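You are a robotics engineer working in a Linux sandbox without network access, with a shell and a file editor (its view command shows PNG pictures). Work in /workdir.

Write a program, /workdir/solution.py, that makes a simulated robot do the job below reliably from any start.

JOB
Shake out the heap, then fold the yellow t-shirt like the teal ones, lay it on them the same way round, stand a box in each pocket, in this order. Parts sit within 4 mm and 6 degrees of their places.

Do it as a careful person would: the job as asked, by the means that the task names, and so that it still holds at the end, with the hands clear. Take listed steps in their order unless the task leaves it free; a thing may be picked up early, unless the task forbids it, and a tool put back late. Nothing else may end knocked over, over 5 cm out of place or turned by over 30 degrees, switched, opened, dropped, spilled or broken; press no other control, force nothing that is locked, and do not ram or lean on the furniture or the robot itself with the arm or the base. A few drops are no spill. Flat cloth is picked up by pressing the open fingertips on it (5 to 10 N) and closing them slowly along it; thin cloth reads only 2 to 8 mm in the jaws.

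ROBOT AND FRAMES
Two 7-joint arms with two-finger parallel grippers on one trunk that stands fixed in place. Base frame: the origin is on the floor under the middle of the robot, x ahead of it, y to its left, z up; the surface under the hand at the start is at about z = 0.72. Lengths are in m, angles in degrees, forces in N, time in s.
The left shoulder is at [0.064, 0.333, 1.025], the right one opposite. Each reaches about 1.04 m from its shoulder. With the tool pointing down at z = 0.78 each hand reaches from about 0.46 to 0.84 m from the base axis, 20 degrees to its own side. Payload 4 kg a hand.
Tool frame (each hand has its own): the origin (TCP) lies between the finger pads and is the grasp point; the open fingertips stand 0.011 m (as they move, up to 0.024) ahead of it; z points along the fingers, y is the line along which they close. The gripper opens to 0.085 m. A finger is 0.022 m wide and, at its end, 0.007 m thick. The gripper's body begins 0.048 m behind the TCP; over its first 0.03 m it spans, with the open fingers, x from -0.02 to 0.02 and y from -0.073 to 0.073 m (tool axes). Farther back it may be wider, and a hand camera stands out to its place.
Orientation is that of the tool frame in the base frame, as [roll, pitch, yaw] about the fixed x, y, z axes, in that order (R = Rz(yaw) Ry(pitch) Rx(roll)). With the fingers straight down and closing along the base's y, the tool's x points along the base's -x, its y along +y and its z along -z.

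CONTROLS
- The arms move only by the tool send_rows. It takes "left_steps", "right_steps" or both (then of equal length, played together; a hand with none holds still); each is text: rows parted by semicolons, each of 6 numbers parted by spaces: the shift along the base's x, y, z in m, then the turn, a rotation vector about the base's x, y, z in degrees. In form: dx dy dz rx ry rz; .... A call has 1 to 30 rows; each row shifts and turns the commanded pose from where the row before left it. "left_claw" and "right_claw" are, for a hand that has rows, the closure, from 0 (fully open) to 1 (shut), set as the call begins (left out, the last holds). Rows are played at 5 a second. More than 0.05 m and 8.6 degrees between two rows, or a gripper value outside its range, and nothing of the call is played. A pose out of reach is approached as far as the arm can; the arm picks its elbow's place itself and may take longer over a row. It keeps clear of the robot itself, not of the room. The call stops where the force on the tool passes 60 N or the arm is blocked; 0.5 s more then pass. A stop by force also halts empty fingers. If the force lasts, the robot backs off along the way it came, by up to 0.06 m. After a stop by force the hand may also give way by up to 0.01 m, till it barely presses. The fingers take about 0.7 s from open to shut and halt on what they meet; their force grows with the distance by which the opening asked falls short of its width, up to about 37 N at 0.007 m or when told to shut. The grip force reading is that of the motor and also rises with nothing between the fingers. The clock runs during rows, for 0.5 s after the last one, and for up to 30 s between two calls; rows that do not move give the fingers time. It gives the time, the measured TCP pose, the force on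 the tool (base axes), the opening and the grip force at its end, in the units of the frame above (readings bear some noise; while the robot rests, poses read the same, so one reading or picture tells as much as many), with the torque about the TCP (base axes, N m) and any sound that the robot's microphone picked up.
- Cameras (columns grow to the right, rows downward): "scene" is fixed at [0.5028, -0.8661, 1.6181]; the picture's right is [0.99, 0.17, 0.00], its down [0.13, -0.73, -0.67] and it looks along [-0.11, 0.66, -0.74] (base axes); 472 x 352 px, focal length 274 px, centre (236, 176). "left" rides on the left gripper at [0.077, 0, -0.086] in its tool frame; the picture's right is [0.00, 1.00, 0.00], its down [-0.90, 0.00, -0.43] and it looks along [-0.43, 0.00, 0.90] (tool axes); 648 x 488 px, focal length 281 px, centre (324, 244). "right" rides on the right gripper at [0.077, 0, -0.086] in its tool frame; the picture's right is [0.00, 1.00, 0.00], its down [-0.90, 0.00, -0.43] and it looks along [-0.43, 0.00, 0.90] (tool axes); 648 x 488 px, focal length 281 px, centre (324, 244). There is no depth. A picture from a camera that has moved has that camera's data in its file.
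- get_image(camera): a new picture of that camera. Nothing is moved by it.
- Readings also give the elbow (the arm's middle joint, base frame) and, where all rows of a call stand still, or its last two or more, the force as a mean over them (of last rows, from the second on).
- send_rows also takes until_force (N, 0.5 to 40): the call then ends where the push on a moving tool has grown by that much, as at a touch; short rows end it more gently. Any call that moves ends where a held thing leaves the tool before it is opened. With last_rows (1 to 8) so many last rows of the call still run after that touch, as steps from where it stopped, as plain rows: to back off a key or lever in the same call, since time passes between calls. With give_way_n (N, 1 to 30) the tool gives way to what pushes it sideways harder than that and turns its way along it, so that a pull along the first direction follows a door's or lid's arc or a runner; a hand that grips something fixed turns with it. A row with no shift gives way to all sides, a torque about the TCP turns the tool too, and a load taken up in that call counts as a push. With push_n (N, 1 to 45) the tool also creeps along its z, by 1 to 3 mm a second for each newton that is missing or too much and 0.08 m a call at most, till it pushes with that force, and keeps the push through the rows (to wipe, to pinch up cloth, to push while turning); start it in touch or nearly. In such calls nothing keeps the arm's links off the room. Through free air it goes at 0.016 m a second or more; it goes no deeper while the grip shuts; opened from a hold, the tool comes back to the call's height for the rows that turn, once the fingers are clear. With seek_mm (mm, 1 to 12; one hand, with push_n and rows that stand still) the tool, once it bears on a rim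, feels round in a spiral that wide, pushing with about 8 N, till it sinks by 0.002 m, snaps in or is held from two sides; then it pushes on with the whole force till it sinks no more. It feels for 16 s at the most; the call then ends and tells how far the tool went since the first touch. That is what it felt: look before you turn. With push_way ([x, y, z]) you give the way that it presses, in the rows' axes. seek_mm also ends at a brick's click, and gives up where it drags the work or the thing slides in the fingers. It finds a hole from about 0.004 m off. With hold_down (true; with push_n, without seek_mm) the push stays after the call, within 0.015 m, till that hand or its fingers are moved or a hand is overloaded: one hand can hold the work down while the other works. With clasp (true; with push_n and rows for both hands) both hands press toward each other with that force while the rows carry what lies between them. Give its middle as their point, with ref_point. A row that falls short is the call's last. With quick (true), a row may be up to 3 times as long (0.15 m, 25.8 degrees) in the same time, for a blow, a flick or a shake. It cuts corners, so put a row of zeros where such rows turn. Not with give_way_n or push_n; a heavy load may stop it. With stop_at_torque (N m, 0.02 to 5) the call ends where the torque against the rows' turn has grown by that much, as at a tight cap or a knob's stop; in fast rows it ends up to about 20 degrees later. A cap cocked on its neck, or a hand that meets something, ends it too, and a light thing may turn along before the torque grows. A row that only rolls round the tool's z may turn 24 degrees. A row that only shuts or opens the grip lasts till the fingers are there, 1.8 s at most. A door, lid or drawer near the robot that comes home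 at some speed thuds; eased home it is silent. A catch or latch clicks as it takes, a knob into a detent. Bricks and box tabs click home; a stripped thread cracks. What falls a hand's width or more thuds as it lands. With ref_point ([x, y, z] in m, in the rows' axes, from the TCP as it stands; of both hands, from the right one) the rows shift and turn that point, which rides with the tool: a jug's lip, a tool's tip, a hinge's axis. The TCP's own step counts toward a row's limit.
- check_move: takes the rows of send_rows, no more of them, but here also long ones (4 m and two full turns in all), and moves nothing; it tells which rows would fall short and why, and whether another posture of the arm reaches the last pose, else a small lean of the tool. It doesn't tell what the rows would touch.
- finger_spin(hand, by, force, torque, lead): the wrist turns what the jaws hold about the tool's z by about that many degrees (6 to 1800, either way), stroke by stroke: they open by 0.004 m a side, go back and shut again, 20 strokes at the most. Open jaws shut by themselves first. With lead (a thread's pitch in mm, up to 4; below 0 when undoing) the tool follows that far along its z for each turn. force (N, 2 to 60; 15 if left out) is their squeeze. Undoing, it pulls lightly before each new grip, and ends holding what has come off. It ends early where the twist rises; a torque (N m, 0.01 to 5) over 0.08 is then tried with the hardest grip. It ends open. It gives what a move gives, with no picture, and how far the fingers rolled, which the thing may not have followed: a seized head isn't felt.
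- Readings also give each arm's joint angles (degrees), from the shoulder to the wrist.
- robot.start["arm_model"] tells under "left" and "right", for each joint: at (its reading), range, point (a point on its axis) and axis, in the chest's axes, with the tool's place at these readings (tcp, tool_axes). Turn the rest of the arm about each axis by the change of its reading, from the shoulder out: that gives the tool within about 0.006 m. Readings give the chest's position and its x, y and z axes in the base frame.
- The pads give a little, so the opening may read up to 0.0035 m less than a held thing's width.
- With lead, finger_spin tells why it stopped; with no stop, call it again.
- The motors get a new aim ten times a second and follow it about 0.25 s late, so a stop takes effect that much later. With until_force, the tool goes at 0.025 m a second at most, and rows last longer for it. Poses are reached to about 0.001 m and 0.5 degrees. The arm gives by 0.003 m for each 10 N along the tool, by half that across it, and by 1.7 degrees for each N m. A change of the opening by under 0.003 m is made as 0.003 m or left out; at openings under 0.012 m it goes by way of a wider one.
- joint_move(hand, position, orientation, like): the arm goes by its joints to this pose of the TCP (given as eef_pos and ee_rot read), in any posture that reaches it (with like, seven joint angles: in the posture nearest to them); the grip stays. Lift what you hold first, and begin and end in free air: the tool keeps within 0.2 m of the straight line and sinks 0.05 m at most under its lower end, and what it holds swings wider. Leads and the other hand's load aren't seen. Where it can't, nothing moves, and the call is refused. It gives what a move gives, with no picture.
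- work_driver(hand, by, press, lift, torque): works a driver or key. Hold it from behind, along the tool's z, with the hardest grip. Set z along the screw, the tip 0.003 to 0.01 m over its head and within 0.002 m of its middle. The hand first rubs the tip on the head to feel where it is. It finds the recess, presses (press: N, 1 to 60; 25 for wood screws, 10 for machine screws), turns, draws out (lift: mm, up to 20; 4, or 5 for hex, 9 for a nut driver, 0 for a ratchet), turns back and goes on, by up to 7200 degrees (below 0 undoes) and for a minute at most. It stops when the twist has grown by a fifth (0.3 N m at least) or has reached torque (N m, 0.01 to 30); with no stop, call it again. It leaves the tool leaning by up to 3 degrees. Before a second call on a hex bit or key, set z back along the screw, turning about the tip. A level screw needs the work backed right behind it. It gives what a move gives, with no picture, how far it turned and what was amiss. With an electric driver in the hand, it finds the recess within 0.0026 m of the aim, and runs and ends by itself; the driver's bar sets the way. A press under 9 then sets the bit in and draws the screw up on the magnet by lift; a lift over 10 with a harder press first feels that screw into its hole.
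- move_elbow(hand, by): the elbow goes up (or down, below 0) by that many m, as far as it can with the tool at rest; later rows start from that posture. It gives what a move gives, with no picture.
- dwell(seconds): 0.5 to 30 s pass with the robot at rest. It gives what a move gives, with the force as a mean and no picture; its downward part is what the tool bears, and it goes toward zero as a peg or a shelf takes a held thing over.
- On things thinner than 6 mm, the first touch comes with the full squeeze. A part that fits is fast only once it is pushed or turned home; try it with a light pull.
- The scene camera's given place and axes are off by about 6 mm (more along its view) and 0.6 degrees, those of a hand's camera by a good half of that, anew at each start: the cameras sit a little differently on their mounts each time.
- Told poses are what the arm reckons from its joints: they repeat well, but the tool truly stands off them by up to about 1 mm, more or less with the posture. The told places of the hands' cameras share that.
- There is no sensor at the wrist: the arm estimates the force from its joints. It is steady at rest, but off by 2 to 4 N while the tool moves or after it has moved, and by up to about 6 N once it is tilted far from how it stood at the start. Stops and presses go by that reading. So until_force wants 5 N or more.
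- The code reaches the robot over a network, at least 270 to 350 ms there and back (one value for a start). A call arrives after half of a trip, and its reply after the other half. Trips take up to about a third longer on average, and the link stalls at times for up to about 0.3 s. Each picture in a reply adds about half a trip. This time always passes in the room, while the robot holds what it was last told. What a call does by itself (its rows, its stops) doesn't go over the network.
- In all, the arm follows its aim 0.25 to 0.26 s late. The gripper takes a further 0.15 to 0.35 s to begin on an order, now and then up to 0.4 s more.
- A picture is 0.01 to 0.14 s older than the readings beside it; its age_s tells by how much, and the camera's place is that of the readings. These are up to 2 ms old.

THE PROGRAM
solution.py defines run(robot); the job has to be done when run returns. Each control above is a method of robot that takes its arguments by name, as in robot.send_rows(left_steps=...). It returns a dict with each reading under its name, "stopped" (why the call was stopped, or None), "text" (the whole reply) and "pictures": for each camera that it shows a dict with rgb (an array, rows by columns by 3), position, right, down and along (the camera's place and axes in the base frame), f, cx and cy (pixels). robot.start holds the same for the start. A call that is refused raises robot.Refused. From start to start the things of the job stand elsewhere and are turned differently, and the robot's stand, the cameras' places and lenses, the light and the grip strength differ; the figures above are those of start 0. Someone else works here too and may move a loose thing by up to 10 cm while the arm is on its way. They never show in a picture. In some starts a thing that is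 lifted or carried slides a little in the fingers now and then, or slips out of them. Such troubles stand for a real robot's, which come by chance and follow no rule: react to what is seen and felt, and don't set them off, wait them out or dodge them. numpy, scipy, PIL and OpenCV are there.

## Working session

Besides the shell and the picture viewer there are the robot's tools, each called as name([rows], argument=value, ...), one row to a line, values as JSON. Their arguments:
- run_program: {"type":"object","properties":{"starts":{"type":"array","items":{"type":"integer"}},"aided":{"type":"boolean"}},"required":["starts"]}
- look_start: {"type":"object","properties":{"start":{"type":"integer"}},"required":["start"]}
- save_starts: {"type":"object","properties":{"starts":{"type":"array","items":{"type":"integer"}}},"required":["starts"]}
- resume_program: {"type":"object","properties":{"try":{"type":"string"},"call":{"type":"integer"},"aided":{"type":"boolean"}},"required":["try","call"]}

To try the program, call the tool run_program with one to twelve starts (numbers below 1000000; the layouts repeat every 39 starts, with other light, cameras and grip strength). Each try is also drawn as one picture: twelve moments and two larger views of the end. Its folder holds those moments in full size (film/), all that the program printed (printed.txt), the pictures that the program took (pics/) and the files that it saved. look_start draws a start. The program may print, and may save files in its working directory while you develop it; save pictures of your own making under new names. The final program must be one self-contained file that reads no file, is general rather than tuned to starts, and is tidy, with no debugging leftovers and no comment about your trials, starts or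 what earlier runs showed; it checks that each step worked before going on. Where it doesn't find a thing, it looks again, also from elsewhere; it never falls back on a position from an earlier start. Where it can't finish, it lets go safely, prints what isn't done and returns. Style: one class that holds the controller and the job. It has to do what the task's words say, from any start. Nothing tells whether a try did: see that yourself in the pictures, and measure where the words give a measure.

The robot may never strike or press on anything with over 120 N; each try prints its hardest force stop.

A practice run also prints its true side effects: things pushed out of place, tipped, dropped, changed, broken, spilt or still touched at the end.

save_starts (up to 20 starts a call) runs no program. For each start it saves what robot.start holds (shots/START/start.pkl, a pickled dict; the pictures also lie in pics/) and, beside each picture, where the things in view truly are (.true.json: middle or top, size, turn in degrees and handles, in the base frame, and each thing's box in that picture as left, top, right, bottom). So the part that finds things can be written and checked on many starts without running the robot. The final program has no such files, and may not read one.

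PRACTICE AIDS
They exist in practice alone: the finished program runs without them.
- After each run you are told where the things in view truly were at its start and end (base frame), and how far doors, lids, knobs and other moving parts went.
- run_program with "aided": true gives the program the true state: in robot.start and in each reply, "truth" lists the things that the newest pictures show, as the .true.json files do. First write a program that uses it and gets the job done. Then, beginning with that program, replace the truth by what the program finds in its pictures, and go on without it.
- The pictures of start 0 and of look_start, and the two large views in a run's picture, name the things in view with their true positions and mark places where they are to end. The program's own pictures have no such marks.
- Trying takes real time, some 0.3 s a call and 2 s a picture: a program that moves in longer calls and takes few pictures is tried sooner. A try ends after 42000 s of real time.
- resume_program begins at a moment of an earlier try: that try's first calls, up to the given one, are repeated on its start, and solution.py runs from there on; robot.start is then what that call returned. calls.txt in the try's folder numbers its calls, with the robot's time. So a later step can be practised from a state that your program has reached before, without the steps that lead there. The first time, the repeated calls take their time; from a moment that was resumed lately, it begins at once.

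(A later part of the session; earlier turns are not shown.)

```bash
cd /workdir/dev; sed -n 261,499p src/b_cloth.py
```

```text
        holding = [h for h in HANDS if self.holds(h)]
        empty = [h for h in HANDS if h not in holding]
        if empty:
            self.move({h: [self.eased(h, 0.05 * Z), self.parked(h)] for h in empty})
        if holding:
            middle = np.mean([self.fingertips(h) for h in holding], axis=0)
            if middle[2] > TABLE + 0.08:
                shift = self.at(self.area - middle, 0)
                self.move({h: [self.eased(h, shift), self.eased(h, shift + (TABLE + 0.08 - middle[2]) * Z)]
                           for h in holding})
            self.jaws(dict.fromkeys(holding, 0.04))
            self.move({h: [self.eased(h, z * Z - 0.012 * SIDE[h] * Y) for z in (0.02, 0.12)] for h in holding})

    # ------------------------------------------------------------------ folding

    def arc(self, grasp, landing, height, lean, side_lean=0 * X):
        """Fingertip points that turn a flap over from grasp to landing."""
        back = self.unit(self.at(grasp - landing, 0))
        points = []
        for share in np.linspace(0, 1, 9):
            place = grasp + (landing - grasp) * (1 - np.cos(np.pi * share)) / 2 + height * np.sin(np.pi * share) * Z
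            points.append((place, self.unit(self.slant(back, lean * share) + side_lean)))
        return points

    def edge(self, shirt, frame, side, v, band=0.012):
        """How far the outline reaches to one side at the height v."""
        us, vs = self.local(shirt.outline, frame)
        there = abs(vs - v) < band
        if not there.any():
            raise self.Failed("the shirt is not where it was")
        return (side * us[there]).max()

    def end(self, shirt, frame, sign, u, band=0.012):
        """The height v to which the outline reaches toward the collar (sign 1) or the other way (-1), at u."""
        return sign * self.edge(shirt, SimpleNamespace(origin=frame.origin, up=frame.across, across=frame.up), sign, u, band)

    def middle(self, shirt, frame, v):
        return (self.edge(shirt, frame, 1, v) - self.edge(shirt, frame, -1, v)) / 2

    def profile(self, shirt, frame):
        us, vs = self.local(shirt.outline, frame)
        ticks = np.arange(vs.min() + 0.02, vs.max() - 0.01, 0.045)
        self.note(f"v {vs.min():.3f} {vs.max():.3f} u+ {[int(1000 * self.edge(shirt, frame, 1, v)) for v in ticks]} u- {[int(1000 * self.edge(shirt, frame, -1, v)) for v in ticks]}")

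    def see_crease(self, frame, side):
        """The shirt with one side turned over, and its frame taken anew from that crease."""
        shirt, outward = self.see_shirt(0.008, frame.origin + 0.21 * frame.up), side * frame.across
        self.profile(shirt, frame)
        crease = self.fit_line(np.array([frame.origin + v * frame.up + self.edge(shirt, frame, side, v) * outward
                                         for v in np.arange(0.03, 0.38, 0.03)]))
        if crease.rough > 0.012 or abs((crease.middle - frame.origin) @ outward - FOLD_LINE) > 0.035:
            raise self.Failed("the side is not folded straight")
        across = np.cross(Z, crease.way)
        frame = SimpleNamespace(origin=crease.middle - side * FOLD_LINE * across, up=crease.way, across=across)
        frame.origin += self.end(shirt, frame, -1, 0, 0.03) * frame.up
        return shirt, frame

    def fold_side(self, shirt, frame, side):
        """Turns one side over by its hem corner and its sleeve: first the right one (side -1), then the left."""
        outward = side * frame.across
        sleeve = min(self.local(self.sleeve(shirt, frame, side, 0.35).place, frame)[1] - 0.008, 0.35)
        arcs = []
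        for v, line, lands in zip((sleeve, 0.028), PIVOTS[side], (0.018 + 0.002 * side, 0.012)):
            u = self.edge(shirt, frame, side, v, 0.004) - 0.014
            base = self.at(frame.origin + v * frame.up, TABLE)
            arcs.append(self.arc(base + u * outward, base + (2 * line - u + 0.012) * outward + lands * Z,
                                 0.75 * (u - line), 45))
        far, near = HANDS[::side]
        plans = self.plan_both({far: arcs[0], near: arcs[1]}, self.azimuth(outward), camera=X)
        self.go({far: [self.eased(far, 0.2 * Z, plans[far][0])] * 2,
                 near: [self.eased(near, shift, plans[near][0]) for shift in (0.07 * Z - 0.16 * outward, 0.02 * Z)]})
        self.pinch(plans, dict.fromkeys(HANDS, -outward))
        self.carry({h: plan[1:] for h, plan in plans.items()})
        self.release(dict.fromkeys(HANDS, -0.03 * outward))
        self.go({far: [self.eased(far, 0.14 * Z + 0.22 * side * Y)]})
        return self.see_crease(frame, side)

    def bring_into_reach(self, shirt, frame):
        """Where the right hand could not take the hem's left corner squarely, both press on the folded
        right side and slide the shirt toward the tray."""
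        x, y, _ = frame.origin + 0.028 * frame.up + (self.edge(shirt, frame, 1, 0.028) - 0.014) * frame.across - SHOULDER["right"]
        shift = min(y - np.sqrt(0.69 ** 2 - x ** 2), shirt.outline[:, 1].min() - self.pile[1] - 0.155)
        if shift < 0.035:
            return shirt, frame
        places = {h: self.at(frame.origin + v * frame.up - (FOLD_LINE - 0.03) * frame.across, TABLE + 0.0025)
                  for h, v in (("right", 0.32), ("left", 0.06))}
        plans = self.plan_both({h: [(place, -Z), (place - shift * Y, -Z)] for h, place in places.items()},
                               self.azimuth(frame.across), camera=X)
        self.go({"right": [self.eased("right", 0.2 * Z, plans["right"][0])] * 2,
                 "left": [self.eased("left", way, plans["left"][0]) for way in (0.07 * Z + 0.16 * Y, 0.05 * Z)]})
        self.go({h: [self.raised(plans[h][0], z) for z in (0.04, 0.01, 0)] for h in HANDS}, dict.fromkeys(HANDS, 0))
        self.note("slide")
        self.go({h: plans[h][1:] for h in HANDS}, step=0.02)
        self.note("slid")
        self.go({h: [self.eased(h, 0.07 * Z)] for h in HANDS})
        self.go({"right": [self.eased("right", 0.18 * Z - 0.15 * Y)]})
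        frame.origin -= shift * Y
        return self.see_crease(frame, -1)

    def fold_half(self, shirt, frame):
        """Turns the collar end over onto the hem, a little short of it, so that the hem bears the collar."""
        plans = {}
        for h in HANDS:
            u, hem_u = (self.middle(shirt, frame, v) + out * SIDE[h] for v, out in ((0.34, 0.068), (0.04, 0.072)))
            grasp = frame.origin + u * frame.across + (self.end(shirt, frame, 1, u, 0.003) - 0.014) * frame.up
            landing = frame.origin + (hem_u + 0.003) * frame.across + 0.039 * frame.up
            points = self.arc(self.at(grasp, TABLE), self.at(landing, TABLE + 0.018), 0.125, 20, -0.12 * SIDE[h] * Y)
            plans[h] = self.plan(h, points, self.azimuth(frame.up), slack=45, camera=SIDE[h] * Y, flip=True)
        self.pinch(plans, dict.fromkeys(HANDS, -frame.up), level=TABLE + 0.001)
        self.carry({h: plan[1:] for h, plan in plans.items()})
        self.note("half")
        self.release(dict.fromkeys(HANDS, -0.045 * frame.up), rise=0.003, draw=1)
        shirt = self.see_shirt(0.013, frame.origin + 0.11 * frame.up)
        self.profile(shirt, frame)
        return self.packet(shirt, -frame.up, slack=0.003)

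    def rectangle(self, patch, up):
        """The smallest rectangle round a patch, as a frame at its middle that points about the way of up."""
        middle, sizes, angle = cv2.minAreaRect(patch.outline[:, :2].astype(np.float32))
        quarters = round((self.azimuth(up) - angle) / 90)
        up = self.way(angle + 90 * quarters)
        return SimpleNamespace(origin=self.at(middle, patch.centre[2]), up=up, across=np.cross(Z, up),
                               length=sizes[quarters % 2], width=sizes[1 - quarters % 2], filled=patch.area / np.prod(sizes))

    def sticking_out(self, patch, frame):
        """How far the patch reaches beyond the run of any of its four sides."""
        us, vs = self.local(patch.points, frame)
        return max(out.max() - np.median([out[abs(along - x) < 0.004].max(initial=0) for x in np.linspace(-0.07, 0.07, 11)])
                   for out, along in ((vs, us), (-vs, us), (us, vs), (-us, vs)))

    def packet(self, shirt, up, slack):
        """The frame of the folded shirt. It has to be square and of the pile's size, give or take some slack,
        with its print on top and in the middle, and the collar spread out above that."""
        packet = self.rectangle(shirt, up)
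        badge = self.find_badge(shirt, packet)
        if badge is None:
            raise self.Failed("the shirt's front does not lie smooth on top")
        packet.crease, packet.shoulders = self.end(shirt, packet, -1, badge[0], 0.03), badge[1] + BADGE_TO_SHOULDER
        packet.hem = packet.crease + BADGE_TO_HEM - (badge[1] - packet.crease)
        room = min(self.end(shirt, packet, 1, badge[0] + u) for u in (0.05, -0.05)) - packet.shoulders
        self.note(f"packet {packet.origin.round(3)} {self.azimuth(packet.up):.0f} L={packet.length:.3f} W={packet.width:.3f} filled={packet.filled:.2f} u={badge[0]:.3f} d={badge[1] - packet.crease:.3f} room={room:.3f} out={self.sticking_out(shirt, packet):.3f}")
        if abs([packet.length, packet.width] - FOLDED).max() > 0.02 + slack:
            raise self.Failed("the folded shirt is not of the pile's size")
        if packet.filled < 0.9 - 3 * slack or self.sticking_out(shirt, packet) > 0.015 + slack:
            raise self.Failed("the folded shirt is not square")
        if abs(badge[0]) > 0.018 + slack or not -0.01 - slack < room < 0.04:
            raise self.Failed("the collar does not lie as it should")
        return packet

    # ------------------------------------------------------------------ laying the shirt on the pile

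    def turn_round(self, packet):
        """Presses the open fingertips on the folded shirt and turns it on the table till it lies as the
        teal ones do, where both hands reach it well. The fingers stand aslant and turn the way that
        draws the crease and the collar along rather than pushes them."""
        start = self.at(packet.origin, TABLE)
        end = np.array([self.near + 0.13, np.clip(0, self.pile[1] + 0.33, self.area[1]), TABLE])
        hand = "left" if start[1] > 0 else "right"
        turn = self.wrap(self.azimuth(self.collar) - self.azimuth(packet.up) - 180) - 180 * SIDE[hand]
        yaw = self.azimuth(packet.up) + 58 * SIDE[hand]
        poses = np.linspace(np.r_[start, yaw, 0, 0], np.r_[end, yaw + turn, 0, 0], 7)
        poses[:, 2] += self.finger_drop(self.frame(poses[0, 3:]), MAX_OPENING) + 0.005
        self.stand({OTHER[hand]: self.parked(OTHER[hand]), hand: self.raised(poses[0], 0.1)})
        self.go({hand: [self.raised(poses[0], 0.025), poses[0]]}, step=0.02)
        self.note(f"spin {self.now[hand + '_wrist_force']}")
        self.go({hand: poses[1:]})
        self.go({hand: [self.eased(hand, 0.12 * Z)]})
        return self.see_shirt(0.013, end)

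    def lay_on_pile(self, shirt):
        """Lifts the folded shirt by both shoulders, all layers together, and lays it out over the pile
        from its crease. The fingers lean outward as they land, so that the edge is not tucked under."""
        packet = self.packet(shirt, self.collar, slack=0.005)
        self.find_pile(self.pile, 0.42)
        turn = self.wrap(self.azimuth(self.collar) - self.azimuth(packet.up))
        if abs(turn) > 30:
            raise self.Failed("the shirt did not turn round")
        middle = self.middle(shirt, packet, 0.04)
        edges = {h: min(self.end(shirt, packet, 1, middle + 0.067 * SIDE[h], 0.006), packet.hem + 0.003) for h in HANDS}
        opening = max(max(edges.values()) - packet.shoulders, 0.008) + 0.04
        plans = {}
        for h in HANDS:
            u, splay = 0.067 * SIDE[h], -0.12 * SIDE[h] * Y
            v = edges[h] + 0.002 - opening / 2
            hang = v - opening / 2 - packet.crease
            grasp = self.at(packet.origin + (middle + u) * packet.across + v * packet.up, TABLE)
            foot = self.pile - packet.length / 2 * self.collar + (u - 0.002) * np.cross(Z, self.collar)
            points = [(grasp, splay - Z), (grasp - 0.3 * hang * packet.up + 0.6 * hang * Z, splay - Z),
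                      (self.at(grasp - 0.6 * hang * packet.up, PILE_TOP + hang + 0.06), splay - Z)]
            end = hang + 0.006
            for x, z, share in ((0, hang + 0.06, 0), (0, hang + 0.012, 0), (0.5 * hang, 0.78 * hang, 0.5),
                                (end - 0.012, 0.052, 1), (end - 0.012, 0.028, 1), (end - 0.006, 0.013, 1), (end, 0.013, 1)):
                points.append((foot + x * self.collar + z * Z, splay + self.slant(self.collar, 18 * share), turn))
            plans[h] = self.plan(h, points, self.azimuth(packet.up), slack=30, camera=SIDE[h] * Y)
        pushed_on = 0.0007 * (abs(plans["left"][-1][4]) - 17)      # by fingers that point ahead, as they leave
        for pose in plans["left"][3:] + plans["right"][3:]:
            pose[:3] -= pushed_on * self.collar
        self.pinch(plans, dict.fromkeys(HANDS, -packet.up), opening, level=TABLE + 0.002, thickness=0.0045)
        self.carry({h: plans[h][1:4] for h in HANDS}, step=0.035, rest=4)
        self.carry({h: plans[h][4:7] for h in HANDS}, step=0.025)
        self.carry({h: plans[h][7:] for h in HANDS}, step=0.015)
        self.note("laid")
        self.release(dict.fromkeys(HANDS, 0.045 * self.collar), rise=0.012, draw=1)

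    def check_pile(self, slack):
        """The shirt has to lie neatly folded on the teal ones, edge over edge and the same way round."""
        self.stand({h: self.parked(h) for h in HANDS})
        picture = self.picture("right")
        shirt = self.patch(picture, self.is_yellow, self.pile + 0.013 * Z, half=0.4)
        if shirt is None or self.patch(picture, self.is_teal, self.pile, half=0.3):
            raise self.Failed("the shirt does not cover the pile")
        us, vs = self.local(shirt.outline, SimpleNamespace(origin=self.pile, up=self.collar, across=np.cross(Z, self.collar)))
        off = np.array([vs.max(), -vs.min(), us.max(), -us.min()]) - np.repeat(FOLDED, 2) / 2
        self.note(f"on pile {(off * 1e3).round()}")
        self.show()
        turn = self.wrap(self.azimuth(self.packet(shirt, self.collar, slack).up) - self.azimuth(self.collar))
        if abs(off).max() > 0.02 + slack or off[2:].sum() > 0.023 + slack or abs(turn) > 8 + 300 * slack:
            raise self.Failed("the shirt does not lie square on the pile")

    def fold_and_lay(self):
        """Shakes the shirt out, folds it and lays it on the pile. Begins again if that comes out untidy."""
        for state in ["heap"] + ["fold"] * self.v.get("rounds", 4):
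            shirt, frame = self.shake_out(state)
            try:
                self.profile(shirt, frame)
                shirt, frame = self.bring_into_reach(*self.fold_side(shirt, frame, -1))
                shirt, frame = self.fold_side(shirt, frame, 1)
                self.lay_on_pile(self.turn_round(self.fold_half(shirt, frame)))
                self.check_pile(slack=0.001)
                return
            except self.Failed as trouble:
                print(trouble)
                self.let_go()
        raise self.Failed("the shirt could not be folded and laid neatly")

    def show(self):
        self.go({"left": [self.fit("left", self.pile + [0, 0.24, 0.06], self.slant(-Y, 63), 90)[0]]})
        self.picture("left")
        self.go({"left": [self.parked("left")]})
```

```bash
cd /workdir/dev; cat src/d_boxes.py
```

```text
    # ------------------------------------------------------------------ looking at pockets and boxes

    def calibrate(self, hand, block, spread, views):
        """Finds how a camera sits on its hand, from differently turned pictures of the block, whose
        place is known to within spread. Returns the block's place, or None if the pictures do not fit."""
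        middle = block[:3] + self.upright(block[3]) @ BLOCK_MIDDLE
        pictures = [self.look(middle, np.array(offset), yaw, hand) for *offset, yaw in views]
        change, share = self.fit_edges(
            pictures, "brightness", lambda c, p: self.rim_edges(self.remounted(p, c[4:]), block + c[:4]),
            np.r_[spread, spread, spread / 5, 200 * spread, MOUNT_SPREAD], (14, 10, 6, 4, 2, 2))
        self.note(f"calib {hand} {(block + change[:4]).round(4)} {change[4:].round(4).tolist()} {share:.2f}")
        if share < 0.6:
            return None
        self.mount[hand] += change[4:]
        return block + change[:4]

    def calibrate_cameras(self):
        """Finds the block of pockets, which lies before the pile, and sets both hand cameras right by it."""
        near = self.at(self.pile - 0.19 * self.collar, POCKET_RIM)
        for height in (0.32, 0.38, 0.44, 0.35):
            block = self.find_block(self.look(near, height * Z), near, self.azimuth(self.collar) - 90)
            if block is not None:
                block = self.calibrate("right", block, 0.005, RIGHT_VIEWS)
            if block is not None:
                break
        else:
            raise self.Failed("the pockets are not to be seen")
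        self.block = self.first_block = block
        self.make_way()
        for _ in range(2):
            if self.calibrate("left", block, 0.0005, LEFT_VIEWS) is not None:
                break
        self.stand({"left": self.parked("left")})

    def see_pockets(self):
        """Checks the block's place. Returns the pictures, and which pockets hold a box as they should."""
        for _ in range(3):
            pictures = [self.look(self.pockets(self.block).mean(0), np.array([0.02, y, 0.27])) for y in (0.07, -0.07)]
            block, share = self.refit_block(pictures, self.block, 0.002, (5, 3, 2))
            self.note(f"pockets {(block - self.block).round(4)} {share:.2f}")
            if share > 0.5:
                self.block, self.collar = block, self.way(block[3] + 90)
                self.pile = self.at(block[:3] + 0.22 * self.collar, PILE_TOP)
                return pictures, np.array([self.sits(pictures, k) for k in range(len(POCKETS))])
            block = self.find_block(self.look(self.block[:3], 0.4 * Z), self.block, self.block[3])
            if block is not None:
                self.block = self.refit_block(pictures, block, 0.005, (8, 5, 3))[0]
        raise self.Failed("the pockets are not to be seen")

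    def seat(self, block, pocket, turn=0):
        """The pose of a box that stands in a pocket."""
        return SimpleNamespace(centre=self.pockets(block)[pocket] + BOX[2] / 2 * Z, axes=self.upright(block[3] + turn),
                               pocket=pocket, turn=turn, cost=3 * pocket)

    def sits(self, pictures, pocket):
        """Whether a box stands upright on the pocket's floor."""
        seat = self.seat(self.block, pocket)
        if not self.orange(pictures, seat.centre + np.outer([0, 0.01, 0.02], Z)).any():
            return False
        box = self.refit_box(pictures, seat, [0.002] * 3 + [0.5] * 3)
        off, turn = self.mismatch(box, seat)
        self.note(f"sits {pocket} [{off * 1e3:.1f}] {turn:.1f} {box.share:.2f}")
        return box.share > 0.75 and off < 0.007 and turn < 8

    @staticmethod
    def mismatch(box, other):
        """How far the tops of two boxes are apart, and by how much one is turned against the other."""
        apart = box.centre - other.centre + (box.axes - other.axes)[:, 2] * BOX[2] / 2
        return np.linalg.norm(apart), np.degrees(Rotation.from_matrix(other.axes.T @ box.axes).magnitude())

    def ground(self, seated):
        """Points 2 mm apart on the table, the tray, the pile and the boxes that are in their pockets."""
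        points = self.pile - [0.35, 0.55, 0] + 0.002 * np.stack([*np.mgrid[:360, :520], np.zeros((360, 520))], -1)
        axes, heights = self.upright(self.block[3]), np.full(points.shape[:2], TABLE)
        things = [(self.at(self.block, 0) + 0.163 * axes[:, 1], (0.25, 0.39), POCKET_RIM), (self.pile, (0.21, 0.25), PILE_TOP + 0.04)]
        things += [(floor, BOX[:2], SEATED_TOP) for floor in self.pockets(self.block)[seated]]
        for middle, size, top in things:
            heights[(abs((points - middle) @ axes[:, :2]) < np.array(size) / 2).all(-1)] = top
        points[..., 2] = heights
        return points

    def loose(self, pictures, ground):
        """Where on the ground loose boxes are, and a point under each."""
        raised = ndimage.maximum_filter(ground[..., 2] == SEATED_TOP, 11)
        covered = self.orange(pictures, ground + 0.02 * Z) & ~raised
        depth, feet = ndimage.gaussian_filter(0.002 * ndimage.distance_transform_edt(covered), 2), []
        while depth.max() > 0.008:
            feet.append(ground.reshape(-1, 3)[depth.argmax()])
            depth[np.linalg.norm((ground - feet[-1])[..., :2], axis=-1) < 0.036] = 0
        return covered, feet

    def survey_boxes(self, pictures, ground):
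        """Looks for loose boxes to the tray's right, and failing that on it and to its left."""
        for y in (-0.24, 0, 0.26, -0.2, -0.3, 0.04):
            more = [self.look(self.at(self.pile + [x, y, 0], TABLE), np.array([0, side, 0.46]))
                    for x, side in ((-0.14, -0.07), (0.06, -0.07), (0.06, 0.1), (-0.14, 0.1))]
            covered, feet = self.loose(pictures + more, ground)
            if feet:
                return covered, sorted(feet, key=lambda foot: (-foot[2], foot[0]))
        raise self.Failed("no box is to be seen for the empty pockets")

    def see_box(self, foot, ground):
        """The box near a point, or None, and the ground that its neighbours cover."""
        pictures = [self.look(foot + 0.03 * Z, np.array([x, y, 0.24])) for x, y in ((-0.06, 0.08), (0.04, 0.02), (-0.03, -0.09))]
        covered, feet = self.loose(pictures, ground)
        feet = [f for f in feet if np.linalg.norm((f - foot)[:2]) < 0.035]
        return (self.find_box(pictures, feet[0]) if feet else None), covered

    # ------------------------------------------------------------------ handling boxes

    def tool_for(self, box, grasp):
        """The TCP and the tool's axes that go with a box's pose, for a grasp in the box's frame."""
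        return box.centre + (box.axes @ grasp.tcp[..., None])[..., 0], box.axes @ grasp.axes

    def grasps(self):
        """All grasps near an end of a box, across its width or its depth, and those across its height."""
        angles = np.array([(yaw, tilt, lean) for yaw in (0, 90, 180, 270)
                           for tilt, lean in [*product([0], range(-174, 181, 6)), (90, 0), (-90, 0)]], float)
        axes = self.frame(angles)
        end = np.where(abs(angles[:, 2:]) > 90, -Z, Z) * (angles[:, 1:2] == 0)
        return SimpleNamespace(tcp=end * (BOX[2] / 2 - 0.017) - 0.012 * axes[..., 2], axes=axes,
                               width=abs(axes[..., 1]) @ BOX, lean=np.degrees(np.arccos(abs(axes[:, 2, 2]))))

    def hand_points(self, openings):
        """Points on the fingers, the camera and the wrist, in the tool's axes, for each opening."""
        finger = np.array([(x, s * y, z) for x in (-0.011, 0, 0.011) for s in (1, -1)
                           for y, z in ((0.002, 0.02), (0.007, 0.02), (0.008, 0), (0.012, -0.017), (0.026, -0.03))])
        body = [(x, y, -0.048) for x in (-0.02, 0.02) for y in np.linspace(-0.073, 0.073, 7)]
        body += [(0.04 - 0.05 * z) * self.way(a) + z * Z for a in range(0, 360, 45) for z in np.arange(-0.36, -0.07, 0.04)]
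        body += [CAMERA + [x, y, z] for x in (-0.02, 0.02) for y in np.linspace(-0.05, 0.05, 5) for z in (-0.02, 0.02)]
        return np.hstack([finger + np.sign(finger * Y) * openings[:, None, None] / 2, np.tile(body, (len(openings), 1, 1))])

    def sagging(self, tcp, axes):
        """Zero unless the tool lies so flat, or points so far outward, that the right elbow is apt to sink."""
        elbow, wrist = self.limbs("right", tcp, axes)
        inward = np.cross(np.cross(Z, wrist), wrist - elbow)
        flexed = (inward * axes[..., 2]).sum(-1) / np.linalg.norm(inward, axis=-1)
        return 100 * (np.maximum(0.12 - flexed, 0) + np.maximum(axes[..., 2, 2] + 0.46, 0))

    def hindrance(self, box, grasps, play, heights):
        """For each grasp of a box, a cost that is zero where the arm reaches it and the hand, its jaws
        open by that much play, touches nothing."""
        tcp, axes = self.tool_for(box, grasps)
        points = tcp[:, None] + self.hand_points(grasps.width + play) @ axes.transpose(0, 2, 1)
        depth = np.maximum(heights(points) + 0.001 - points[..., 2], 0).max(1)
        aloft = np.c_[tcp[:, :2], np.full(len(tcp), CLEAR_HEIGHT)]
        return 1000 * depth + self.strain("right", tcp, axes) + self.strain("right", aloft, axes) + self.sagging(tcp, axes)

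    def resting_places(self, heights):
        """Where a box may stand or lie on clear table, on either side of the tray, to be taken anew."""
        around = np.array([r * self.way(a) for r in (0.02, 0.05, 0.07) for a in range(0, 360, 20)])
        goals = []
        for ys, count, cost in (((-0.33, -0.39), 3, 100), ((0.24,), 2, 130)):
            spots = [self.at(self.pile + [x, y, 0], TABLE) for y in ys for x in np.arange(-0.16, 0.11, 0.05)]
            spots = [spot for spot in spots if heights(spot + around).max() == TABLE]
            for spot in sorted(spots, key=lambda spot: abs(np.linalg.norm((spot - SHOULDER["right"])[:2]) - 0.42))[:count]:
                goals += [SimpleNamespace(centre=spot + abs(axes[2]) @ BOX / 2 * Z, axes=axes, pocket=None,
                                          cost=cost + 100 * (axes[2, 2] < 0.5))
                          for axes in self.resting(range(0, 360, 30))]
        return goals

    def height_map(self, box, covered, ground):
        """A function that gives the height of whatever lies under some points, this box aside."""
        own = (abs((ground + 0.02 * Z - box.centre) @ box.axes) < BOX / 2 + 0.006).all(-1)
        others = ndimage.binary_opening(covered & ~own, iterations=3)
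        tops = ndimage.maximum_filter(ground[..., 2] + 0.072 * others, 3)
        tops[ground[..., 0] > self.pile[0] + CRATE_AHEAD] = CRATE_TOP

        def heights(points):
            cells = np.clip(np.round((points - ground[0, 0])[..., :2] / 0.002).astype(int), 0, np.array(tops.shape) - 1)
            return tops[cells[..., 0], cells[..., 1]]

        return heights

    def plan_box(self, box, heights, seated):
        """The best (cost, grasp, goal) for a box."""
        grasps, options = self.grasps(), []
        taking = (30 * self.hindrance(box, grasps, 0.008, heights) + 0.4 * grasps.lean
                  + self.chance.uniform(0, 2, len(grasps.lean))
                  + np.minimum(5 * self.hindrance(box, grasps, 0.02, heights), 30))
        goals = [self.seat(self.block, k, turn) for k, floor in enumerate(self.pockets(self.block)) for turn in (0, 180)
                 if not seated[k] and heights(floor) <= POCKET_RIM] + self.resting_places(heights)
        putting = [30 * self.hindrance(goal, grasps, 0.008, heights) for goal in goals]
        for goal, there in zip(goals, putting):
            better = [costs for other, costs in zip(goals, putting) if other.cost < goal.cost - 50]
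            costs = taking + there + goal.cost + ((there + np.min(better, axis=0)).min() if better else 0)
            for k in np.argsort(costs)[:3]:
                grasp = SimpleNamespace(tcp=grasps.tcp[k], axes=grasps.axes[k], width=grasps.width[k])
                ends = [self.unwound("right", self.aloft(self.as_pose(*self.tool_for(b, grasp)))) for b in (box, goal)]
                path = np.linspace(*ends, 7)
                cost = (costs[k] + 3 * self.strain("right", path[:, :3], self.frame(path[:, 3:])).max()
                        + 0.04 * sum(abs(end[3] - 180) for end in ends))
                options.append((cost, grasp, goal))
        return min(options, key=lambda option: option[0], default=(np.inf, None, None))

    @staticmethod
    def aloft(pose):
        return np.r_[pose[:2], CLEAR_HEIGHT, pose[3:]]

    def see_held(self, picture, grasp):
        """Corrects the grasp by how the box shows between the fingers, and returns the box."""
        pose = self.pose("right")
        axes = self.frame(pose[3:]) @ grasp.axes.T
        closing = abs(grasp.axes[:, 1])
        prior = SimpleNamespace(centre=pose[:3] - axes @ grasp.tcp, axes=axes)
        firm = self.refit_box([picture], prior, np.r_[[0.001] * 3, 1 + closing], (12, 6, 4, 3), rows=410)
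        slipped = self.refit_box([picture], prior, np.r_[0.005 - 0.004 * closing, 1 + 6 * closing], (36, 18, 8, 4, 3), rows=410)
        box = slipped if slipped.share > firm.share + 0.15 else firm
        self.held(prior, box, grasp)
        if box.share < 0.4:
            raise self.Failed("the box is not held as it should be")
        grasp.tcp, grasp.axes = (pose[:3] - box.centre) @ box.axes, box.axes.T @ self.frame(pose[3:])
        return box

    def feel_down(self, pose, force=7):
        """Goes down to a pose, or till something is touched. Returns by how much it stays above it."""
        for _ in range(2):
            self.move({"right": [pose]}, step=0.005, until_force=force)
            if self.pose("right")[2] - pose[2] < 0.004 or self.now["right_wrist_force"][2] > force - 3:
                break
        return self.pose("right")[2] - pose[2]

    def take_box(self, box, grasp):
        """Looks at the box once more from just above it, grips it lightly and lifts it."""
        up = box.axes[:, np.argmax(abs(box.axes[2]))]
        back = np.r_[0.05 * up * np.sign(up[2]), 0, 0, 0]
        pose = self.as_pose(*self.tool_for(box, grasp))
        self.stand({"right": self.aloft(np.r_[min(pose[0], self.pile[0] + 0.03), pose[1:]])})
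        self.go({"right": [self.aloft(pose + back)]}, step=0.025)
        self.go({"right": [pose + back]}, {"right": grasp.width + 0.016}, step=0.015, rest=1)
        seen = self.refit_box([self.picture("right")], box, [0.002] * 3 + [1] * 3, (14, 8, 4, 3), rows=410)
        self.note(f"hover {((seen.centre - box.centre) * 1e3).round(1)} {seen.share:.2f}")
        if seen.share < 0.45 or np.linalg.norm(seen.centre - box.centre) > 0.007:
            raise self.Failed("the box is no longer where it was")
        pose[:2] += (seen.centre - box.centre)[:2]
        self.go({"right": [pose + back / 1.6]})
        if self.feel_down(pose) > 0.005:
            raise self.Failed("something is in the fingers' way")
        self.jaws({"right": grasp.width - SQUEEZE})
        self.jaws({"right": grasp.width - SQUEEZE}, rows=2)
        self.gripping = True
        self.go({"right": [pose + back / 2]}, step=0.015, rest=1)
        self.see_held(self.picture("right"), grasp)

    def route(self, goal, grasp, heights):
        """Poses that carry the held box to above its goal: clear of all things but no higher,
        and in a curve away from the table's edge."""
        ends = self.pose("right"), self.raised(self.as_pose(*self.tool_for(goal, grasp)), HOVER)
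        poses = np.linspace(*(self.unwound("right", end) for end in ends), 13)
        poses[:, 0] += np.sin(np.linspace(0, np.pi, 13)) * max(self.pile[0] - 0.17 - poses[6, 0], 0)
        box = ((np.mgrid[:3, :3, :3].reshape(3, -1).T - 1) * BOX / 2 - grasp.tcp) @ grasp.axes
        held = np.vstack([box, self.hand_points(np.array([grasp.width]))[0]])
        points = poses[:, None, :3] + held @ self.frame(poses[:, 3:]).transpose(0, 2, 1)
        under = np.max([heights(points + 0.012 * self.way(a)) for a in range(0, 360, 60)], axis=0)
        poses[:, 2] = ndimage.maximum_filter1d(poses[:, 2] + (under + 0.016 - points[..., 2]).max(1), 3)
        return poses

    def corner_first(self, seat, grasp):
        """Poses that dip one corner of the tilted box into the pocket, slide it into the pocket's corner,
        and there set the box upright. The tray is light, so the corner is chosen to nudge it back, if at all."""
        options = []
        for corner in np.array([(1, 1, 0), (1, -1, 0), (-1, 1, 0), (-1, -1, 0)]):
            nook = seat.centre + seat.axes @ (corner * POCKET / 2) + (POCKET_DEPTH - BOX[2] / 2) * Z
            poses = []
            for inset, height, tilted in ((5, 6, 1), (5, -5, 1), (5, -5.5, 1), (1.4, -6, 1), (1.4, -6, 1),
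                                          (0.9, -6, 0.6), (0.5, -6, 0.3), (0.5, -6, 0), (1, -10, 0)):
                axes = seat.axes @ Rotation.from_rotvec(tilted * np.cross(Z, corner) * [11, 8, 0], degrees=True).as_matrix()
                centre = nook + (height * Z - inset * seat.axes @ corner) / 1000 - axes @ ((corner - Z) * BOX / 2)
                poses.append(self.as_pose(*self.tool_for(SimpleNamespace(centre=centre, axes=axes), grasp)))
            strain = self.strain("right", poses[1][:3], self.frame(poses[1][3:]))
            drift = (self.block - self.first_block)[:3] @ seat.axes @ corner
            options.append((strain + 1000 * drift - 0.5 * corner @ grasp.axes[:, 0], poses))
        return min(options, key=lambda option: option[0])[1]

    def put_box(self, goal, grasp):
        """Lines the held box up with its goal by sight, lowers it, sees that it is there, and lets go."""
        def over(height):
            return self.raised(self.as_pose(*self.tool_for(goal, grasp)), height)

        for _ in range(5):
            aim = over(HOVER)
            self.go({"right": [self.at_least(self.pose("right"), aim[2]), aim]}, step=0.02, rest=1)
            picture = self.picture("right")
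            self.see_held(picture, grasp)
            if goal.pocket is None:
                if self.feel_down(over(-0.002)) > 0.009:
                    break
                return self.free_box(grasp)
            block, share = self.refit_block([picture], self.block, 0.001, (8, 4, 3))
            self.note(f"rim {((block - self.block) * 1e3).round(1)} {share:.2f}")
            if share < 0.3:
                raise self.Failed("the pockets are no longer where they were")
            goal = self.seat(block, goal.pocket, goal.turn)
            if self.strain("right", *self.tool_for(goal, grasp)) > 15:
                raise self.Failed("the box has turned too far in the fingers")
            if np.linalg.norm(self.wrap(over(HOVER) - aim) / [1, 1, 1, 1000, 1000, 1000]) > 0.008:
                continue
            self.go({"right": self.corner_first(goal, grasp)}, step=0.004)
            above = self.feel_down(over(0), force=12)
            box = self.refit_box([self.picture("right")], goal, [0.004] * 3 + [1] * 3, (18, 8, 4, 3), rows=410)
            off, turn = self.mismatch(box, goal)
            self.held(goal, box, grasp)
            self.note(f"above {above:.4f} off {off:.4f} turn {turn:.0f} {box.share:.2f}")
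            if above < 0.008 and off < 0.009 and turn < 12 and box.share > 0.3:
                return self.free_box(grasp)
        raise self.Failed("the box would not go down into its place")

    @staticmethod
    def at_least(pose, z):
        return np.r_[pose[:2], max(pose[2], z), pose[3:]]

    def free_box(self, grasp):
        self.jaws({"right": grasp.width + 0.01})
        self.gripping = False
        self.go({"right": [self.aloft(self.pose("right"))]}, step=0.025)

    def move_box(self, grasp, goal, box, heights):
        """Takes a box to its goal. If that fails with the box in hand, sets it down on the table."""
        try:
            self.take_box(box, grasp)
            self.go({"right": self.route(goal, grasp, heights)}, step=0.035)
            self.put_box(goal, grasp)
        except self.Failed as trouble:
            print(trouble)
            self.move({"right": [self.aloft(self.pose("right"))]}, step=0.025)
            if self.gripping and self.now["right_grip_force"] > 2:
                held = SimpleNamespace(**{name: np.array([value]) for name, value in vars(grasp).items()})
                goal = min(self.resting_places(heights), key=lambda g: g.cost + 30 * self.hindrance(g, held, 0.008, heights)[0])
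                self.move({"right": self.route(goal, grasp, heights)}, step=0.025)
                self.feel_down(self.as_pose(*self.tool_for(goal, grasp)))
                self.free_box(grasp)
            self.gripping = False

    def is_seated(self, box):
        return any(off < 0.007 and turn < 8 for off, turn in (self.mismatch(box, self.seat(self.block, k, turn))
                                                               for k in range(len(POCKETS)) for turn in (0, 180)))

    def fill_pockets(self):
        """Stands one box after another in the pockets, looking anew each time."""
        for _ in range(20):
            pictures, seated = self.see_pockets()
            if seated.all():
                return
            ground = self.ground(seated)
            covered, feet = self.survey_boxes(pictures, ground)
            options = [(np.inf,)]
            for foot in feet:
                box, near = self.see_box(foot, ground)
                if box and not self.is_seated(box):
                    heights = self.height_map(box, covered | near, ground)
                    options.append((*self.plan_box(box, heights, seated), box, heights))
                    self.report(box, *options[-1][:3])
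                    if options[-1][0] < 100:
                        break
            cost, *plan = min(options, key=lambda option: option[0])
            if cost < 600:
                self.move_box(*plan)
        raise self.Failed("not every pocket holds a box")

    # ------------------------------------------------------------------ the job

    def work(self):
        """Does the steps in their order, and makes sure that the shirt still lies as it should at the end."""
        left_to_do = "the shirt and the boxes"
        try:
            self.survey()
            self.calibrate_cameras()
            self.fold_and_lay()
            left_to_do = "the boxes"
            self.fill_pockets()
            left_to_do = "the shirt, which did not stay as it was laid"
            self.check_pile(slack=0.012)
            print("done")
        except (self.Failed, self.robot.Refused) as trouble:
            print(f"not done: {left_to_do} ({trouble})")
            if self.pile is not None:
                self.let_go()
                self.stand({h: self.parked(h) for h in HANDS})
```

```bash
cd /workdir/dev; cat src/c_see.py; cat src/z_dev.py
```

```text
    # ------------------------------------------------------------------ measuring pockets and boxes

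    @staticmethod
    def read(image, pixels):
        """A one-channel image's values at any array of pixels."""
        return ndimage.map_coordinates(image, [pixels[..., 1], pixels[..., 0]], order=1, mode="nearest")

    @staticmethod
    def in_view(picture, pixels, rows=CLEAR_ROWS):
        return (pixels.min(-1) > 2) & (pixels[..., 0] < 2 * picture.cx - 3) & (pixels[..., 1] < rows)

    def edge_pixels(self, picture, points, along, inside):
        """Where points on edges appear, and the ways across these edges, away from inside."""
        pixels = self.project(picture, points)
        normals = (self.project(picture, points + 0.001 * along) - pixels)[..., ::-1] * [1, -1]
        normals *= np.sign(((pixels - self.project(picture, inside)) * normals).sum(-1, keepdims=True))
        return pixels, normals / (np.linalg.norm(normals, axis=-1, keepdims=True) + 1e-9)

    def fit_edges(self, pictures, shade, model, spread, reaches):
        """Changes a model, by about `spread` at most, till its edges lie where a shade of the pictures
        falls off. Returns the change, and the share of the edges that were found in their places."""
        change, share = np.zeros(len(spread)), 0.0
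        for reach in reaches:
            steps, found = np.arange(-reach, reach + 0.1, 0.25), []
            for picture in pictures:
                pixels, normals, used = model(change, picture)
                values = self.read(getattr(picture, shade), pixels[:, None] + steps[:, None] * normals[:, None])
                fall = -4 * ndimage.gaussian_filter1d(values, 2, order=1, mode="nearest")
                peak = np.argmax(fall * (1 - 0.5 * (steps / reach) ** 2), axis=1)
                found.append((pixels + steps[peak, None] * normals, normals, used, used & (fall.max(1) > 0.02)))

            def misses(c):
                return np.concatenate([((model(c, picture)[0] - pixels) * normals).sum(1)[clear]
                                       for picture, (pixels, normals, _, clear) in zip(pictures, found)])

            change = least_squares(lambda c: np.r_[misses(c), 0.5 * c / spread], change, x_scale=spread,
                                   loss="cauchy", f_scale=reach / 3, max_nfev=15).x
            share = (abs(misses(change)) < 1).sum() / max(sum(used.sum() for _, _, used, _ in found), 1)
        return change, share

    def pockets(self, block):
        """The middles of the pockets' floors. A block is x, y, z and yaw."""
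        return block[:3] - POCKET_DEPTH * Z + POCKETS @ self.upright(block[3]).T

    @staticmethod
    def upright(yaw):
        return Rotation.from_euler("z", yaw, degrees=True).as_matrix()

    def rim_edges(self, picture, block):
        """The edges of the block's grey top. Beyond each lies a darker wall, or else a paler floor."""
        axes = self.upright(block[3])
        outward = np.repeat([X, -X, Y, -Y], 5, axis=0)
        along = np.cross(Z, outward)
        ring = outward / 2 + along * np.tile(np.linspace(-0.36, 0.36, 5), 4)[:, None]
        points = block[:3] + np.vstack([*(POCKETS[:, None] + ring * POCKET), BLOCK_MIDDLE + ring * BLOCK]) @ axes.T
        beyond = np.vstack([-outward] * len(POCKETS) + [outward]) @ axes.T
        wall = ((picture.position - points) * beyond).sum(1, keepdims=True) / (picture.position[2] - block[2])
        pixels, normals = self.edge_pixels(picture, points, np.cross(Z, beyond), points - 0.01 * beyond * np.sign(wall))
        hidden = sum(self.read(picture.orange, pixels + step * normals) for step in (-4, 0, 4)) > 0
        return pixels, normals, self.in_view(picture, pixels) & ~hidden & (abs(wall[:, 0] - 0.035) > 0.045)

    def refit_block(self, pictures, block, spread, reaches):
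        change, share = self.fit_edges(pictures, "brightness", lambda c, p: self.rim_edges(p, block + c),
                                       np.array([spread, spread, 0.0005, 300 * spread]), reaches)
        return block + change, share

    def find_block(self, picture, near, yaw):
        """The block's rough place: where its pockets are pale, or hold boxes, and all round them is dark."""
        points, colour = self.top_view(picture, self.at(near, POCKET_RIM), 0.25)
        pale = np.minimum(ndimage.uniform_filter(colour[..., 0], 4), 0.9)

        def beside(image, offset):
            return np.roll(image, -np.round(offset[:2] / 0.002).astype(int), (0, 1))

        options = []
        for turned in yaw + np.arange(-15, 16, 3.0):
            axes = self.upright(turned)
            hole = np.min([pale - (beside(pale, d) + beside(pale, -d)) / 2 for d in (axes * (POCKET / 2 + 0.009)).T[:2]], 0)
            score = np.sum([np.minimum(beside(hole, middle), 0.25) for middle in POCKETS @ axes.T], 0)
            score = ndimage.uniform_filter(score, 5)
            options.append((score.max(), np.r_[points.reshape(-1, 3)[score.argmax()], turned]))
        score, block = max(options, key=lambda option: option[0])
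        return block if score > 0.8 else None

    def box_edges(self, picture, centre, axes, rows=CLEAR_ROWS):
        """Points on the edges of a box, or of many, and which of them lie on its outline."""
        sides = np.array([np.roll([0, a, b], k) for k in range(3) for a in (1, -1) for b in (1, -1)]).repeat(5, 0)
        along = 1.0 - abs(sides)
        points = (sides / 2 + along * np.tile(np.linspace(-0.4, 0.4, 5), 12)[:, None]) * (BOX - 2 * BOX_ROUNDING)
        centre, turned = centre[..., None, :], np.swapaxes(axes, -1, -2)
        facing = ((picture.position - centre) @ axes * sides > BOX / 2).sum(-1)
        points = centre + points @ turned
        pixels, normals = self.edge_pixels(picture, points, along @ turned, centre)
        pixels += normals * BOX_ROUNDING * picture.f / ((points - picture.position) @ picture.along)[..., None]
        sunk = (points - self.block[:3]) @ self.upright(self.block[3]) - BLOCK_MIDDLE
        sunk = (abs(sunk) < BLOCK / 2)[..., :2].all(-1) & (sunk[..., 2] < 0.003)
        return pixels, normals, (facing == 1) & ~sunk & self.in_view(picture, pixels, rows)

    def refit_box(self, pictures, box, spread, reaches=(6, 4, 2, 2), rows=CLEAR_ROWS):
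        """The box moved onto its outline in the pictures; spread is in m and degrees, in its own axes."""
        def moved(change):
            return (box.centre + box.axes @ change[:3],
                    box.axes @ Rotation.from_rotvec(change[3:], degrees=True).as_matrix())

        change, share = self.fit_edges(pictures, "unprinted", lambda c, p: self.box_edges(p, *moved(c), rows),
                                       np.array(spread, float), reaches)
        centre, axes = moved(change)
        return SimpleNamespace(centre=centre, axes=axes, share=share)

    def resting(self, yaws, tilts=(90,)):
        """The axes of a box that stands, or is tipped onto its back or its side, at each yaw."""
        rests = Rotation.from_rotvec([0 * X] + [tilt * way for tilt in tilts for way in (X, Y)], degrees=True).as_matrix()
        return np.array([self.upright(yaw) @ rest for rest in rests for yaw in yaws])

    def find_box(self, pictures, foot):
        """The box whose outline fits the pictures best near a point on the surface, or None.
        On the block it may hang in a pocket at any slant."""
        ticks = np.arange(-0.021, 0.022, 0.003)
        lifts, tilts = ((0, -0.012), (90, 25, -25, 55, -55)) if foot[2] == POCKET_RIM else ((0.002,), (90,))
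        places = foot + np.stack(np.meshgrid(ticks, ticks, lifts), -1).reshape(-1, 3)
        masks = [ndimage.gaussian_filter(picture.orange, 1) for picture in pictures]
        guesses = []
        for axes in self.resting(range(0, 180, 12), tilts):
            centres, score = places + abs(axes[2]) @ BOX / 2 * Z, 0
            for picture, mask in zip(pictures, masks):
                pixels, normals, used = self.box_edges(picture, centres, axes)
                step = 2 * self.read(mask, pixels - 3 * normals) - self.read(mask, pixels + 3 * normals)
                score = score + (step * used).sum(1) / np.maximum(used.sum(1), 20)
            guesses.append((score.max(), SimpleNamespace(centre=centres[score.argmax()], axes=axes)))
        guesses.sort(key=lambda guess: -guess[0])
        box = max((self.refit_box(pictures, guess, [0.005] * 3 + [6] * 3) for _, guess in guesses[:5]),
                  key=lambda box: box.share)
        if self.top_sign(pictures, box) < (0 if box.axes[2, 2] < 0.7 else -0.5):
            box.axes = box.axes * [1, -1, -1]
        if box.axes[2, 1] < box.axes[2, 0]:    # front and back are alike: name them as `resting` does
            box.axes = box.axes * [-1, -1, 1]
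        return box if box.share > 0.5 else None

    def top_sign(self, pictures, box):
        """Above zero where the print is the right way up: the stack of wafers on a broad face
        narrows upward, and the barcode on a narrow face is at the bottom."""
        marks = {0: [(0, u, v) for u in (-0.005, 0, 0.005) for v in (-0.022, -0.019)],
                 1: [(u, 0, v) for u, v in ((-0.01, -0.007), (-0.01, -0.004), (0.01, -0.007), (0.01, -0.004),
                                            (-0.003, 0.012), (0.003, 0.012))]}
        signs = []
        for picture in pictures:
            view = self.unit(picture.position - box.centre) @ box.axes
            k = int(abs(view[1]) > abs(view[0]))
            face = np.array(marks[k]) + np.sign(view[k]) * BOX[k] / 2 * np.eye(3)[k]
            pale, plain = (self.read(picture.redness, self.project(picture, box.centre + face * flip @ box.axes.T)).mean()
                           for flip in ([1, 1, 1], [1, 1, -1]))
            signs.append((plain - pale) / (plain + pale + 0.1) * (abs(view[k]) > 0.3))
        return np.mean(signs)

    def orange(self, pictures, points):
        """Which points are orange in every picture that shows them, glare aside, and in half of them at least."""
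        shown, red, other = np.zeros((3,) + points.shape[:-1])
        for picture in pictures:
            pixels = self.project(picture, points)
            inside, orange = self.in_view(picture, pixels), self.read(picture.orange, pixels) > 0.5
            shown += inside
            red += inside & orange
            other += inside & ~orange & (self.read(picture.glare, pixels) < 0.5)
        return (shown > 1) & (2 * red >= shown) & (other == 0)

import time
_LOG=open('log.txt','w')
def print(*a):
    _LOG.write(' '.join(str(x) for x in a)+'\n'); _LOG.flush()
KEYS={(-0.047, 0.536): 0, (0.01, 0.445): 1, (0.2, 0.506): 2, (0.042, 0.401): 3, (0.012, 0.524): 4, (0.072, 0.533): 5, (-0.071, 0.522): 6, (-0.01, 0.455): 7, (0.005, 0.472): 8, (0.039, 0.489): 9, (0.009, 0.47): 10, (0.063, 0.451): 11, (0.074, 0.523): 12, (0.065, 0.47): 13, (-0.041, 0.434): 14, (0.039, 0.44): 15, (-0.017, 0.471): 16, (0.019, 0.491): 17, (-0.008, 0.472): 18, (0.05, 0.449): 19, (0.041, 0.488): 20, (-0.079, 0.208): 21, (-0.003, 0.499): 22, (0.087, 0.497): 23, (0.002, 0.47): 24, (0.026, 0.421): 25, (-0.032, 0.334): 26, (0.015, 0.464): 27, (0.08, 0.499): 28, (0.066, 0.458): 29, (-0.003, 0.545): 30, (-0.051, 0.468): 31, (0.115, 0.452): 32, (0.021, 0.519): 33, (0.071, 0.527): 34, (0.058, 0.494): 35, (0.021, 0.497): 36, (-0.029, 0.523): 37, (0.0, 0.448): 38}
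class Spy:
    def __init__(s,r): s.r=r; s.start=r.start; s.Refused=r.Refused; s.n=0; s.cloth=True; s.truth=r.start.get('truth')
    def __getattr__(s,k):
        def f(**a):
            s.n+=1; o=getattr(s.r,k)(**a)
            if k=='get_image':
                s.truth=o.get('truth'); T=[t for t in s.truth or [] if t['name'].startswith('yellow')]
                T and s.cloth and print('  #%d pic'%s.n,a['camera'],'open',T[0]['lies_open'],'top',T[0]['top_z'],'mid',T[0]['centre'],'size',np.linalg.norm(np.diff(np.array(T[0]['corners'])[:3,:2],axis=0),axis=1).round(3),'neck',T[0]['neck'],*([T[0]['corners']] if T[0]['top_z']>.78 and T[0]['lies_open']>.22 else []))
            else:
                odd=[q[:60] for q in o if 'out of reach' in q or 'short' in q]
                if odd or o['stopped'] and 'as was asked' not in o['stopped']: print('  #%d !!'%s.n,odd,(o['stopped'] or '')[:90],*[np.round(o[h+'_joint angles']).astype(int).tolist() for h in HANDS])
            return o
        return f
class Dev(Job):
    def fill_pockets(s): s.robot.cloth=False; Job.fill_pockets(s); s.robot.cloth=True
    def peek(s,c='left'): print('  #%d peek'%(s.robot.n+1)); s.robot.get_image(camera=c)
    def note(s,tag):
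        o=s.now; print('#%d t=%.0f'%(s.robot.n,o['time']),tag,*['| %s %s F%s gap %.4f j%s'%(h[0],np.round(s.pose(h)*[1e3,1e3,1e3,1,1,1]).astype(int).tolist(),np.round(o[h+'_wrist_force']).astype(int).tolist(),o[h+'_finger_gap'],np.round(o[h+'_joint angles'][2::2]+o[h+'_joint angles'][5:6]).astype(int).tolist()) for h in HANDS if o[h+'_finger_gap']<0.075])
    def held(s,prior,box,grasp):
        import pickle
        T=[t for t in s.robot.truth or [] if t['name']=='wafer cube box']; q=min(T,key=lambda q:np.linalg.norm(q['centre']-box.centre)) if T else None
        s.dump=getattr(s,'dump',[])+[dict(n=s.robot.n,prior=prior,box=box,grasp=SimpleNamespace(**vars(grasp)),pose=s.pose('right'),true=q,mount=s.mount['right'],block=s.block)]; pickle.dump(s.dump,open('held.pkl','wb'))
        R=s.frame(s.pose('right')[3:])
        s.note(f"held {((box.centre-prior.centre)@R*1e3).round(1)} {Rotation.from_matrix(R.T@box.axes@prior.axes.T@R).as_rotvec(degrees=True).round(0)} {box.share:.2f} "+(f"err {((box.centre-q['centre'])@R*1e3).round(1)} tilt {np.degrees(np.arccos(box.axes[2,2])):.0f}/{q['tilt']}" if q else ''))
    def report(s,box,cost,grasp,goal):
        T=[t for t in s.robot.truth or [] if t['name']=='wafer cube box']; e=''
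        if T: q=min(T,key=lambda q:np.linalg.norm(q['centre']-box.centre)); e='err %s yaw %d truetilt %d'%(((box.centre-q['centre'])*1e3).round(1),s.wrap(s.azimuth(box.axes[:,0])-q['yaw'],180),q['tilt'])
        print('box',box.centre.round(3),'tilt %d share %.2f'%(np.degrees(np.arccos(box.axes[2,2])),box.share),e,'cost %.0f'%cost,*([] if goal is None else [goal.pocket,round(grasp.width,3),*[np.round(s.as_pose(*s.tool_for(b,grasp))*[1e3,1e3,1e3,1,1,1]).astype(int).tolist() for b in (box,goal)]]))
def which(o): return min(KEYS.items(),key=lambda kv:abs(kv[0][0]-o['left_eef_pos'][1])+abs(kv[0][1]-o['right_eef_pos'][0]))[1]
def resumed(robot,tx,ty,**v):
    j=Dev(Spy(robot)); j.v=v; j.collar=X; j.pile=np.array([tx+0.052,ty+0.003,PILE_TOP]); front=j.pile[0]-0.255
    j.near=float(np.clip(0.31,front+0.005,front+0.04)); j.area=np.array([j.near+.22,np.clip(0.2,j.pile[1]+0.41,j.pile[1]+0.45),TABLE]); return j
```

```bash
cd /workdir/runs/040_start187; ls | head -20; ls pics | wc -l; ls pics | sed -n 1,6p; grep -n "" log.txt | awk -F: '$1>0' | sed -n '/#24[0-9] /,/#36[0-9] /p' | cut -c1-200 | head -50; cat /workdir/dev/off.py
```

```text
calls.txt
film
film.png
held.pkl
log.txt
pics
printed.txt
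solution.py
252
000_left.json
000_left.png
000_right.json
000_right.png
000_scene.json
000_scene.png
97:#242 t=594 pockets [ 0.0013  0.0003 -0.0004 -0.0227] 0.70
98:#242 t=594 sits 0 [1.0] 0.3 0.73
99:#242 t=594 sits 1 [1.0] 0.4 0.93
100:#242 t=594 sits 3 [1.3] 1.9 0.86
101:reset right [ 13.  29. -70. 124.  40.  78. 117.]
102:reset right [-90. -38. -95. 120. -25.  71. -80.]
103:reset right [-38.  31.  70. 133. -20.  80. 153.]
104:  #345 !! ['right hand out of reach, approached as far as the arm can']  [-63, 19, -54, 87, 15, 82, -15] [-36, 31, 70, 134, -20, 80, 153]
105:  #347 !! ['right hand out of reach, approached as far as the arm can']  [-63, 19, -54, 87, 15, 82, -15] [-36, 31, 70, 134, -20, 80, 153]
106:reset right [-36.  31.  70. 134. -20.  80. 153.]
107:reset right [  5.  18.  26. 135. -54.  -2.  77.]
108:box [ 0.562 -0.554  0.755] tilt 0 share 0.87 err [ 0.7 -0.1 -2. ] yaw 0 truetilt 0 cost 24 4 0.034 [562, -552, 781, -103, 0, 12] [247, -463, 779, 90, 0, 12]
109:#365 t=1276 hover [-0.2  0.7  0.3] 0.87 | r [562, -552, 830, -103, 0, 12] F[0, 1, 1] gap 0.0504 j[6, 10, 89, 51]
import sys,types,json,glob,cv2,numpy as np
from types import SimpleNamespace as NS
def mod(*parts):
    m=types.ModuleType('m'); exec(compile(''.join(open('/workdir/dev/src/'+p).read() for p in parts),'src','exec'),m.__dict__); return m
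def pic(J,f):
    p=NS(**json.load(open(f[:-4]+'.json'))); p.rgb=cv2.imread(f)[:,:,::-1].copy(); return J.balanced(p)
def things(s): return json.load(open(f'/workdir/shots/{s%39}/pics/000_scene.true.json'))['things']
def tray(s): return np.array([t for t in things(s) if t['name']=='prize tray'][0]['centre'])
def canvas(J,p,c,half=0.3,res=0.002):
    pts,col=J.top_view(p,np.array(c,float),half,res); im=np.clip(col*200,0,255).astype('u1')[::-1,::-1,::-1].copy(); n=im.shape[0]
    return im,lambda q:(int(round(n-1-(q[1]-c[1]+half)/res)),int(round(n-1-(q[0]-c[0]+half)/res)))
def grid(ims,k):
    z=ims[0]*0; ims=ims+[z]*(-len(ims)%k); cv2.imwrite('/workdir/dev/a.png',np.vstack([np.hstack(ims[i:i+k]) for i in range(0,len(ims),k)]))
def shots(run):
    """call number -> picture file"""
    d=f'/workdir/runs/{run}'; fs=[f for f in sorted(glob.glob(d+'/pics/*.png'),key=lambda f:int(f.split('/')[-1].split('_')[0])) if not f.split('/')[-1].startswith('000')]
    ns=[int(l.split()[0]) for l in open(d+'/calls.txt') if 'get_image' in l]
    return dict(zip(ns[-len(fs):],fs))
```

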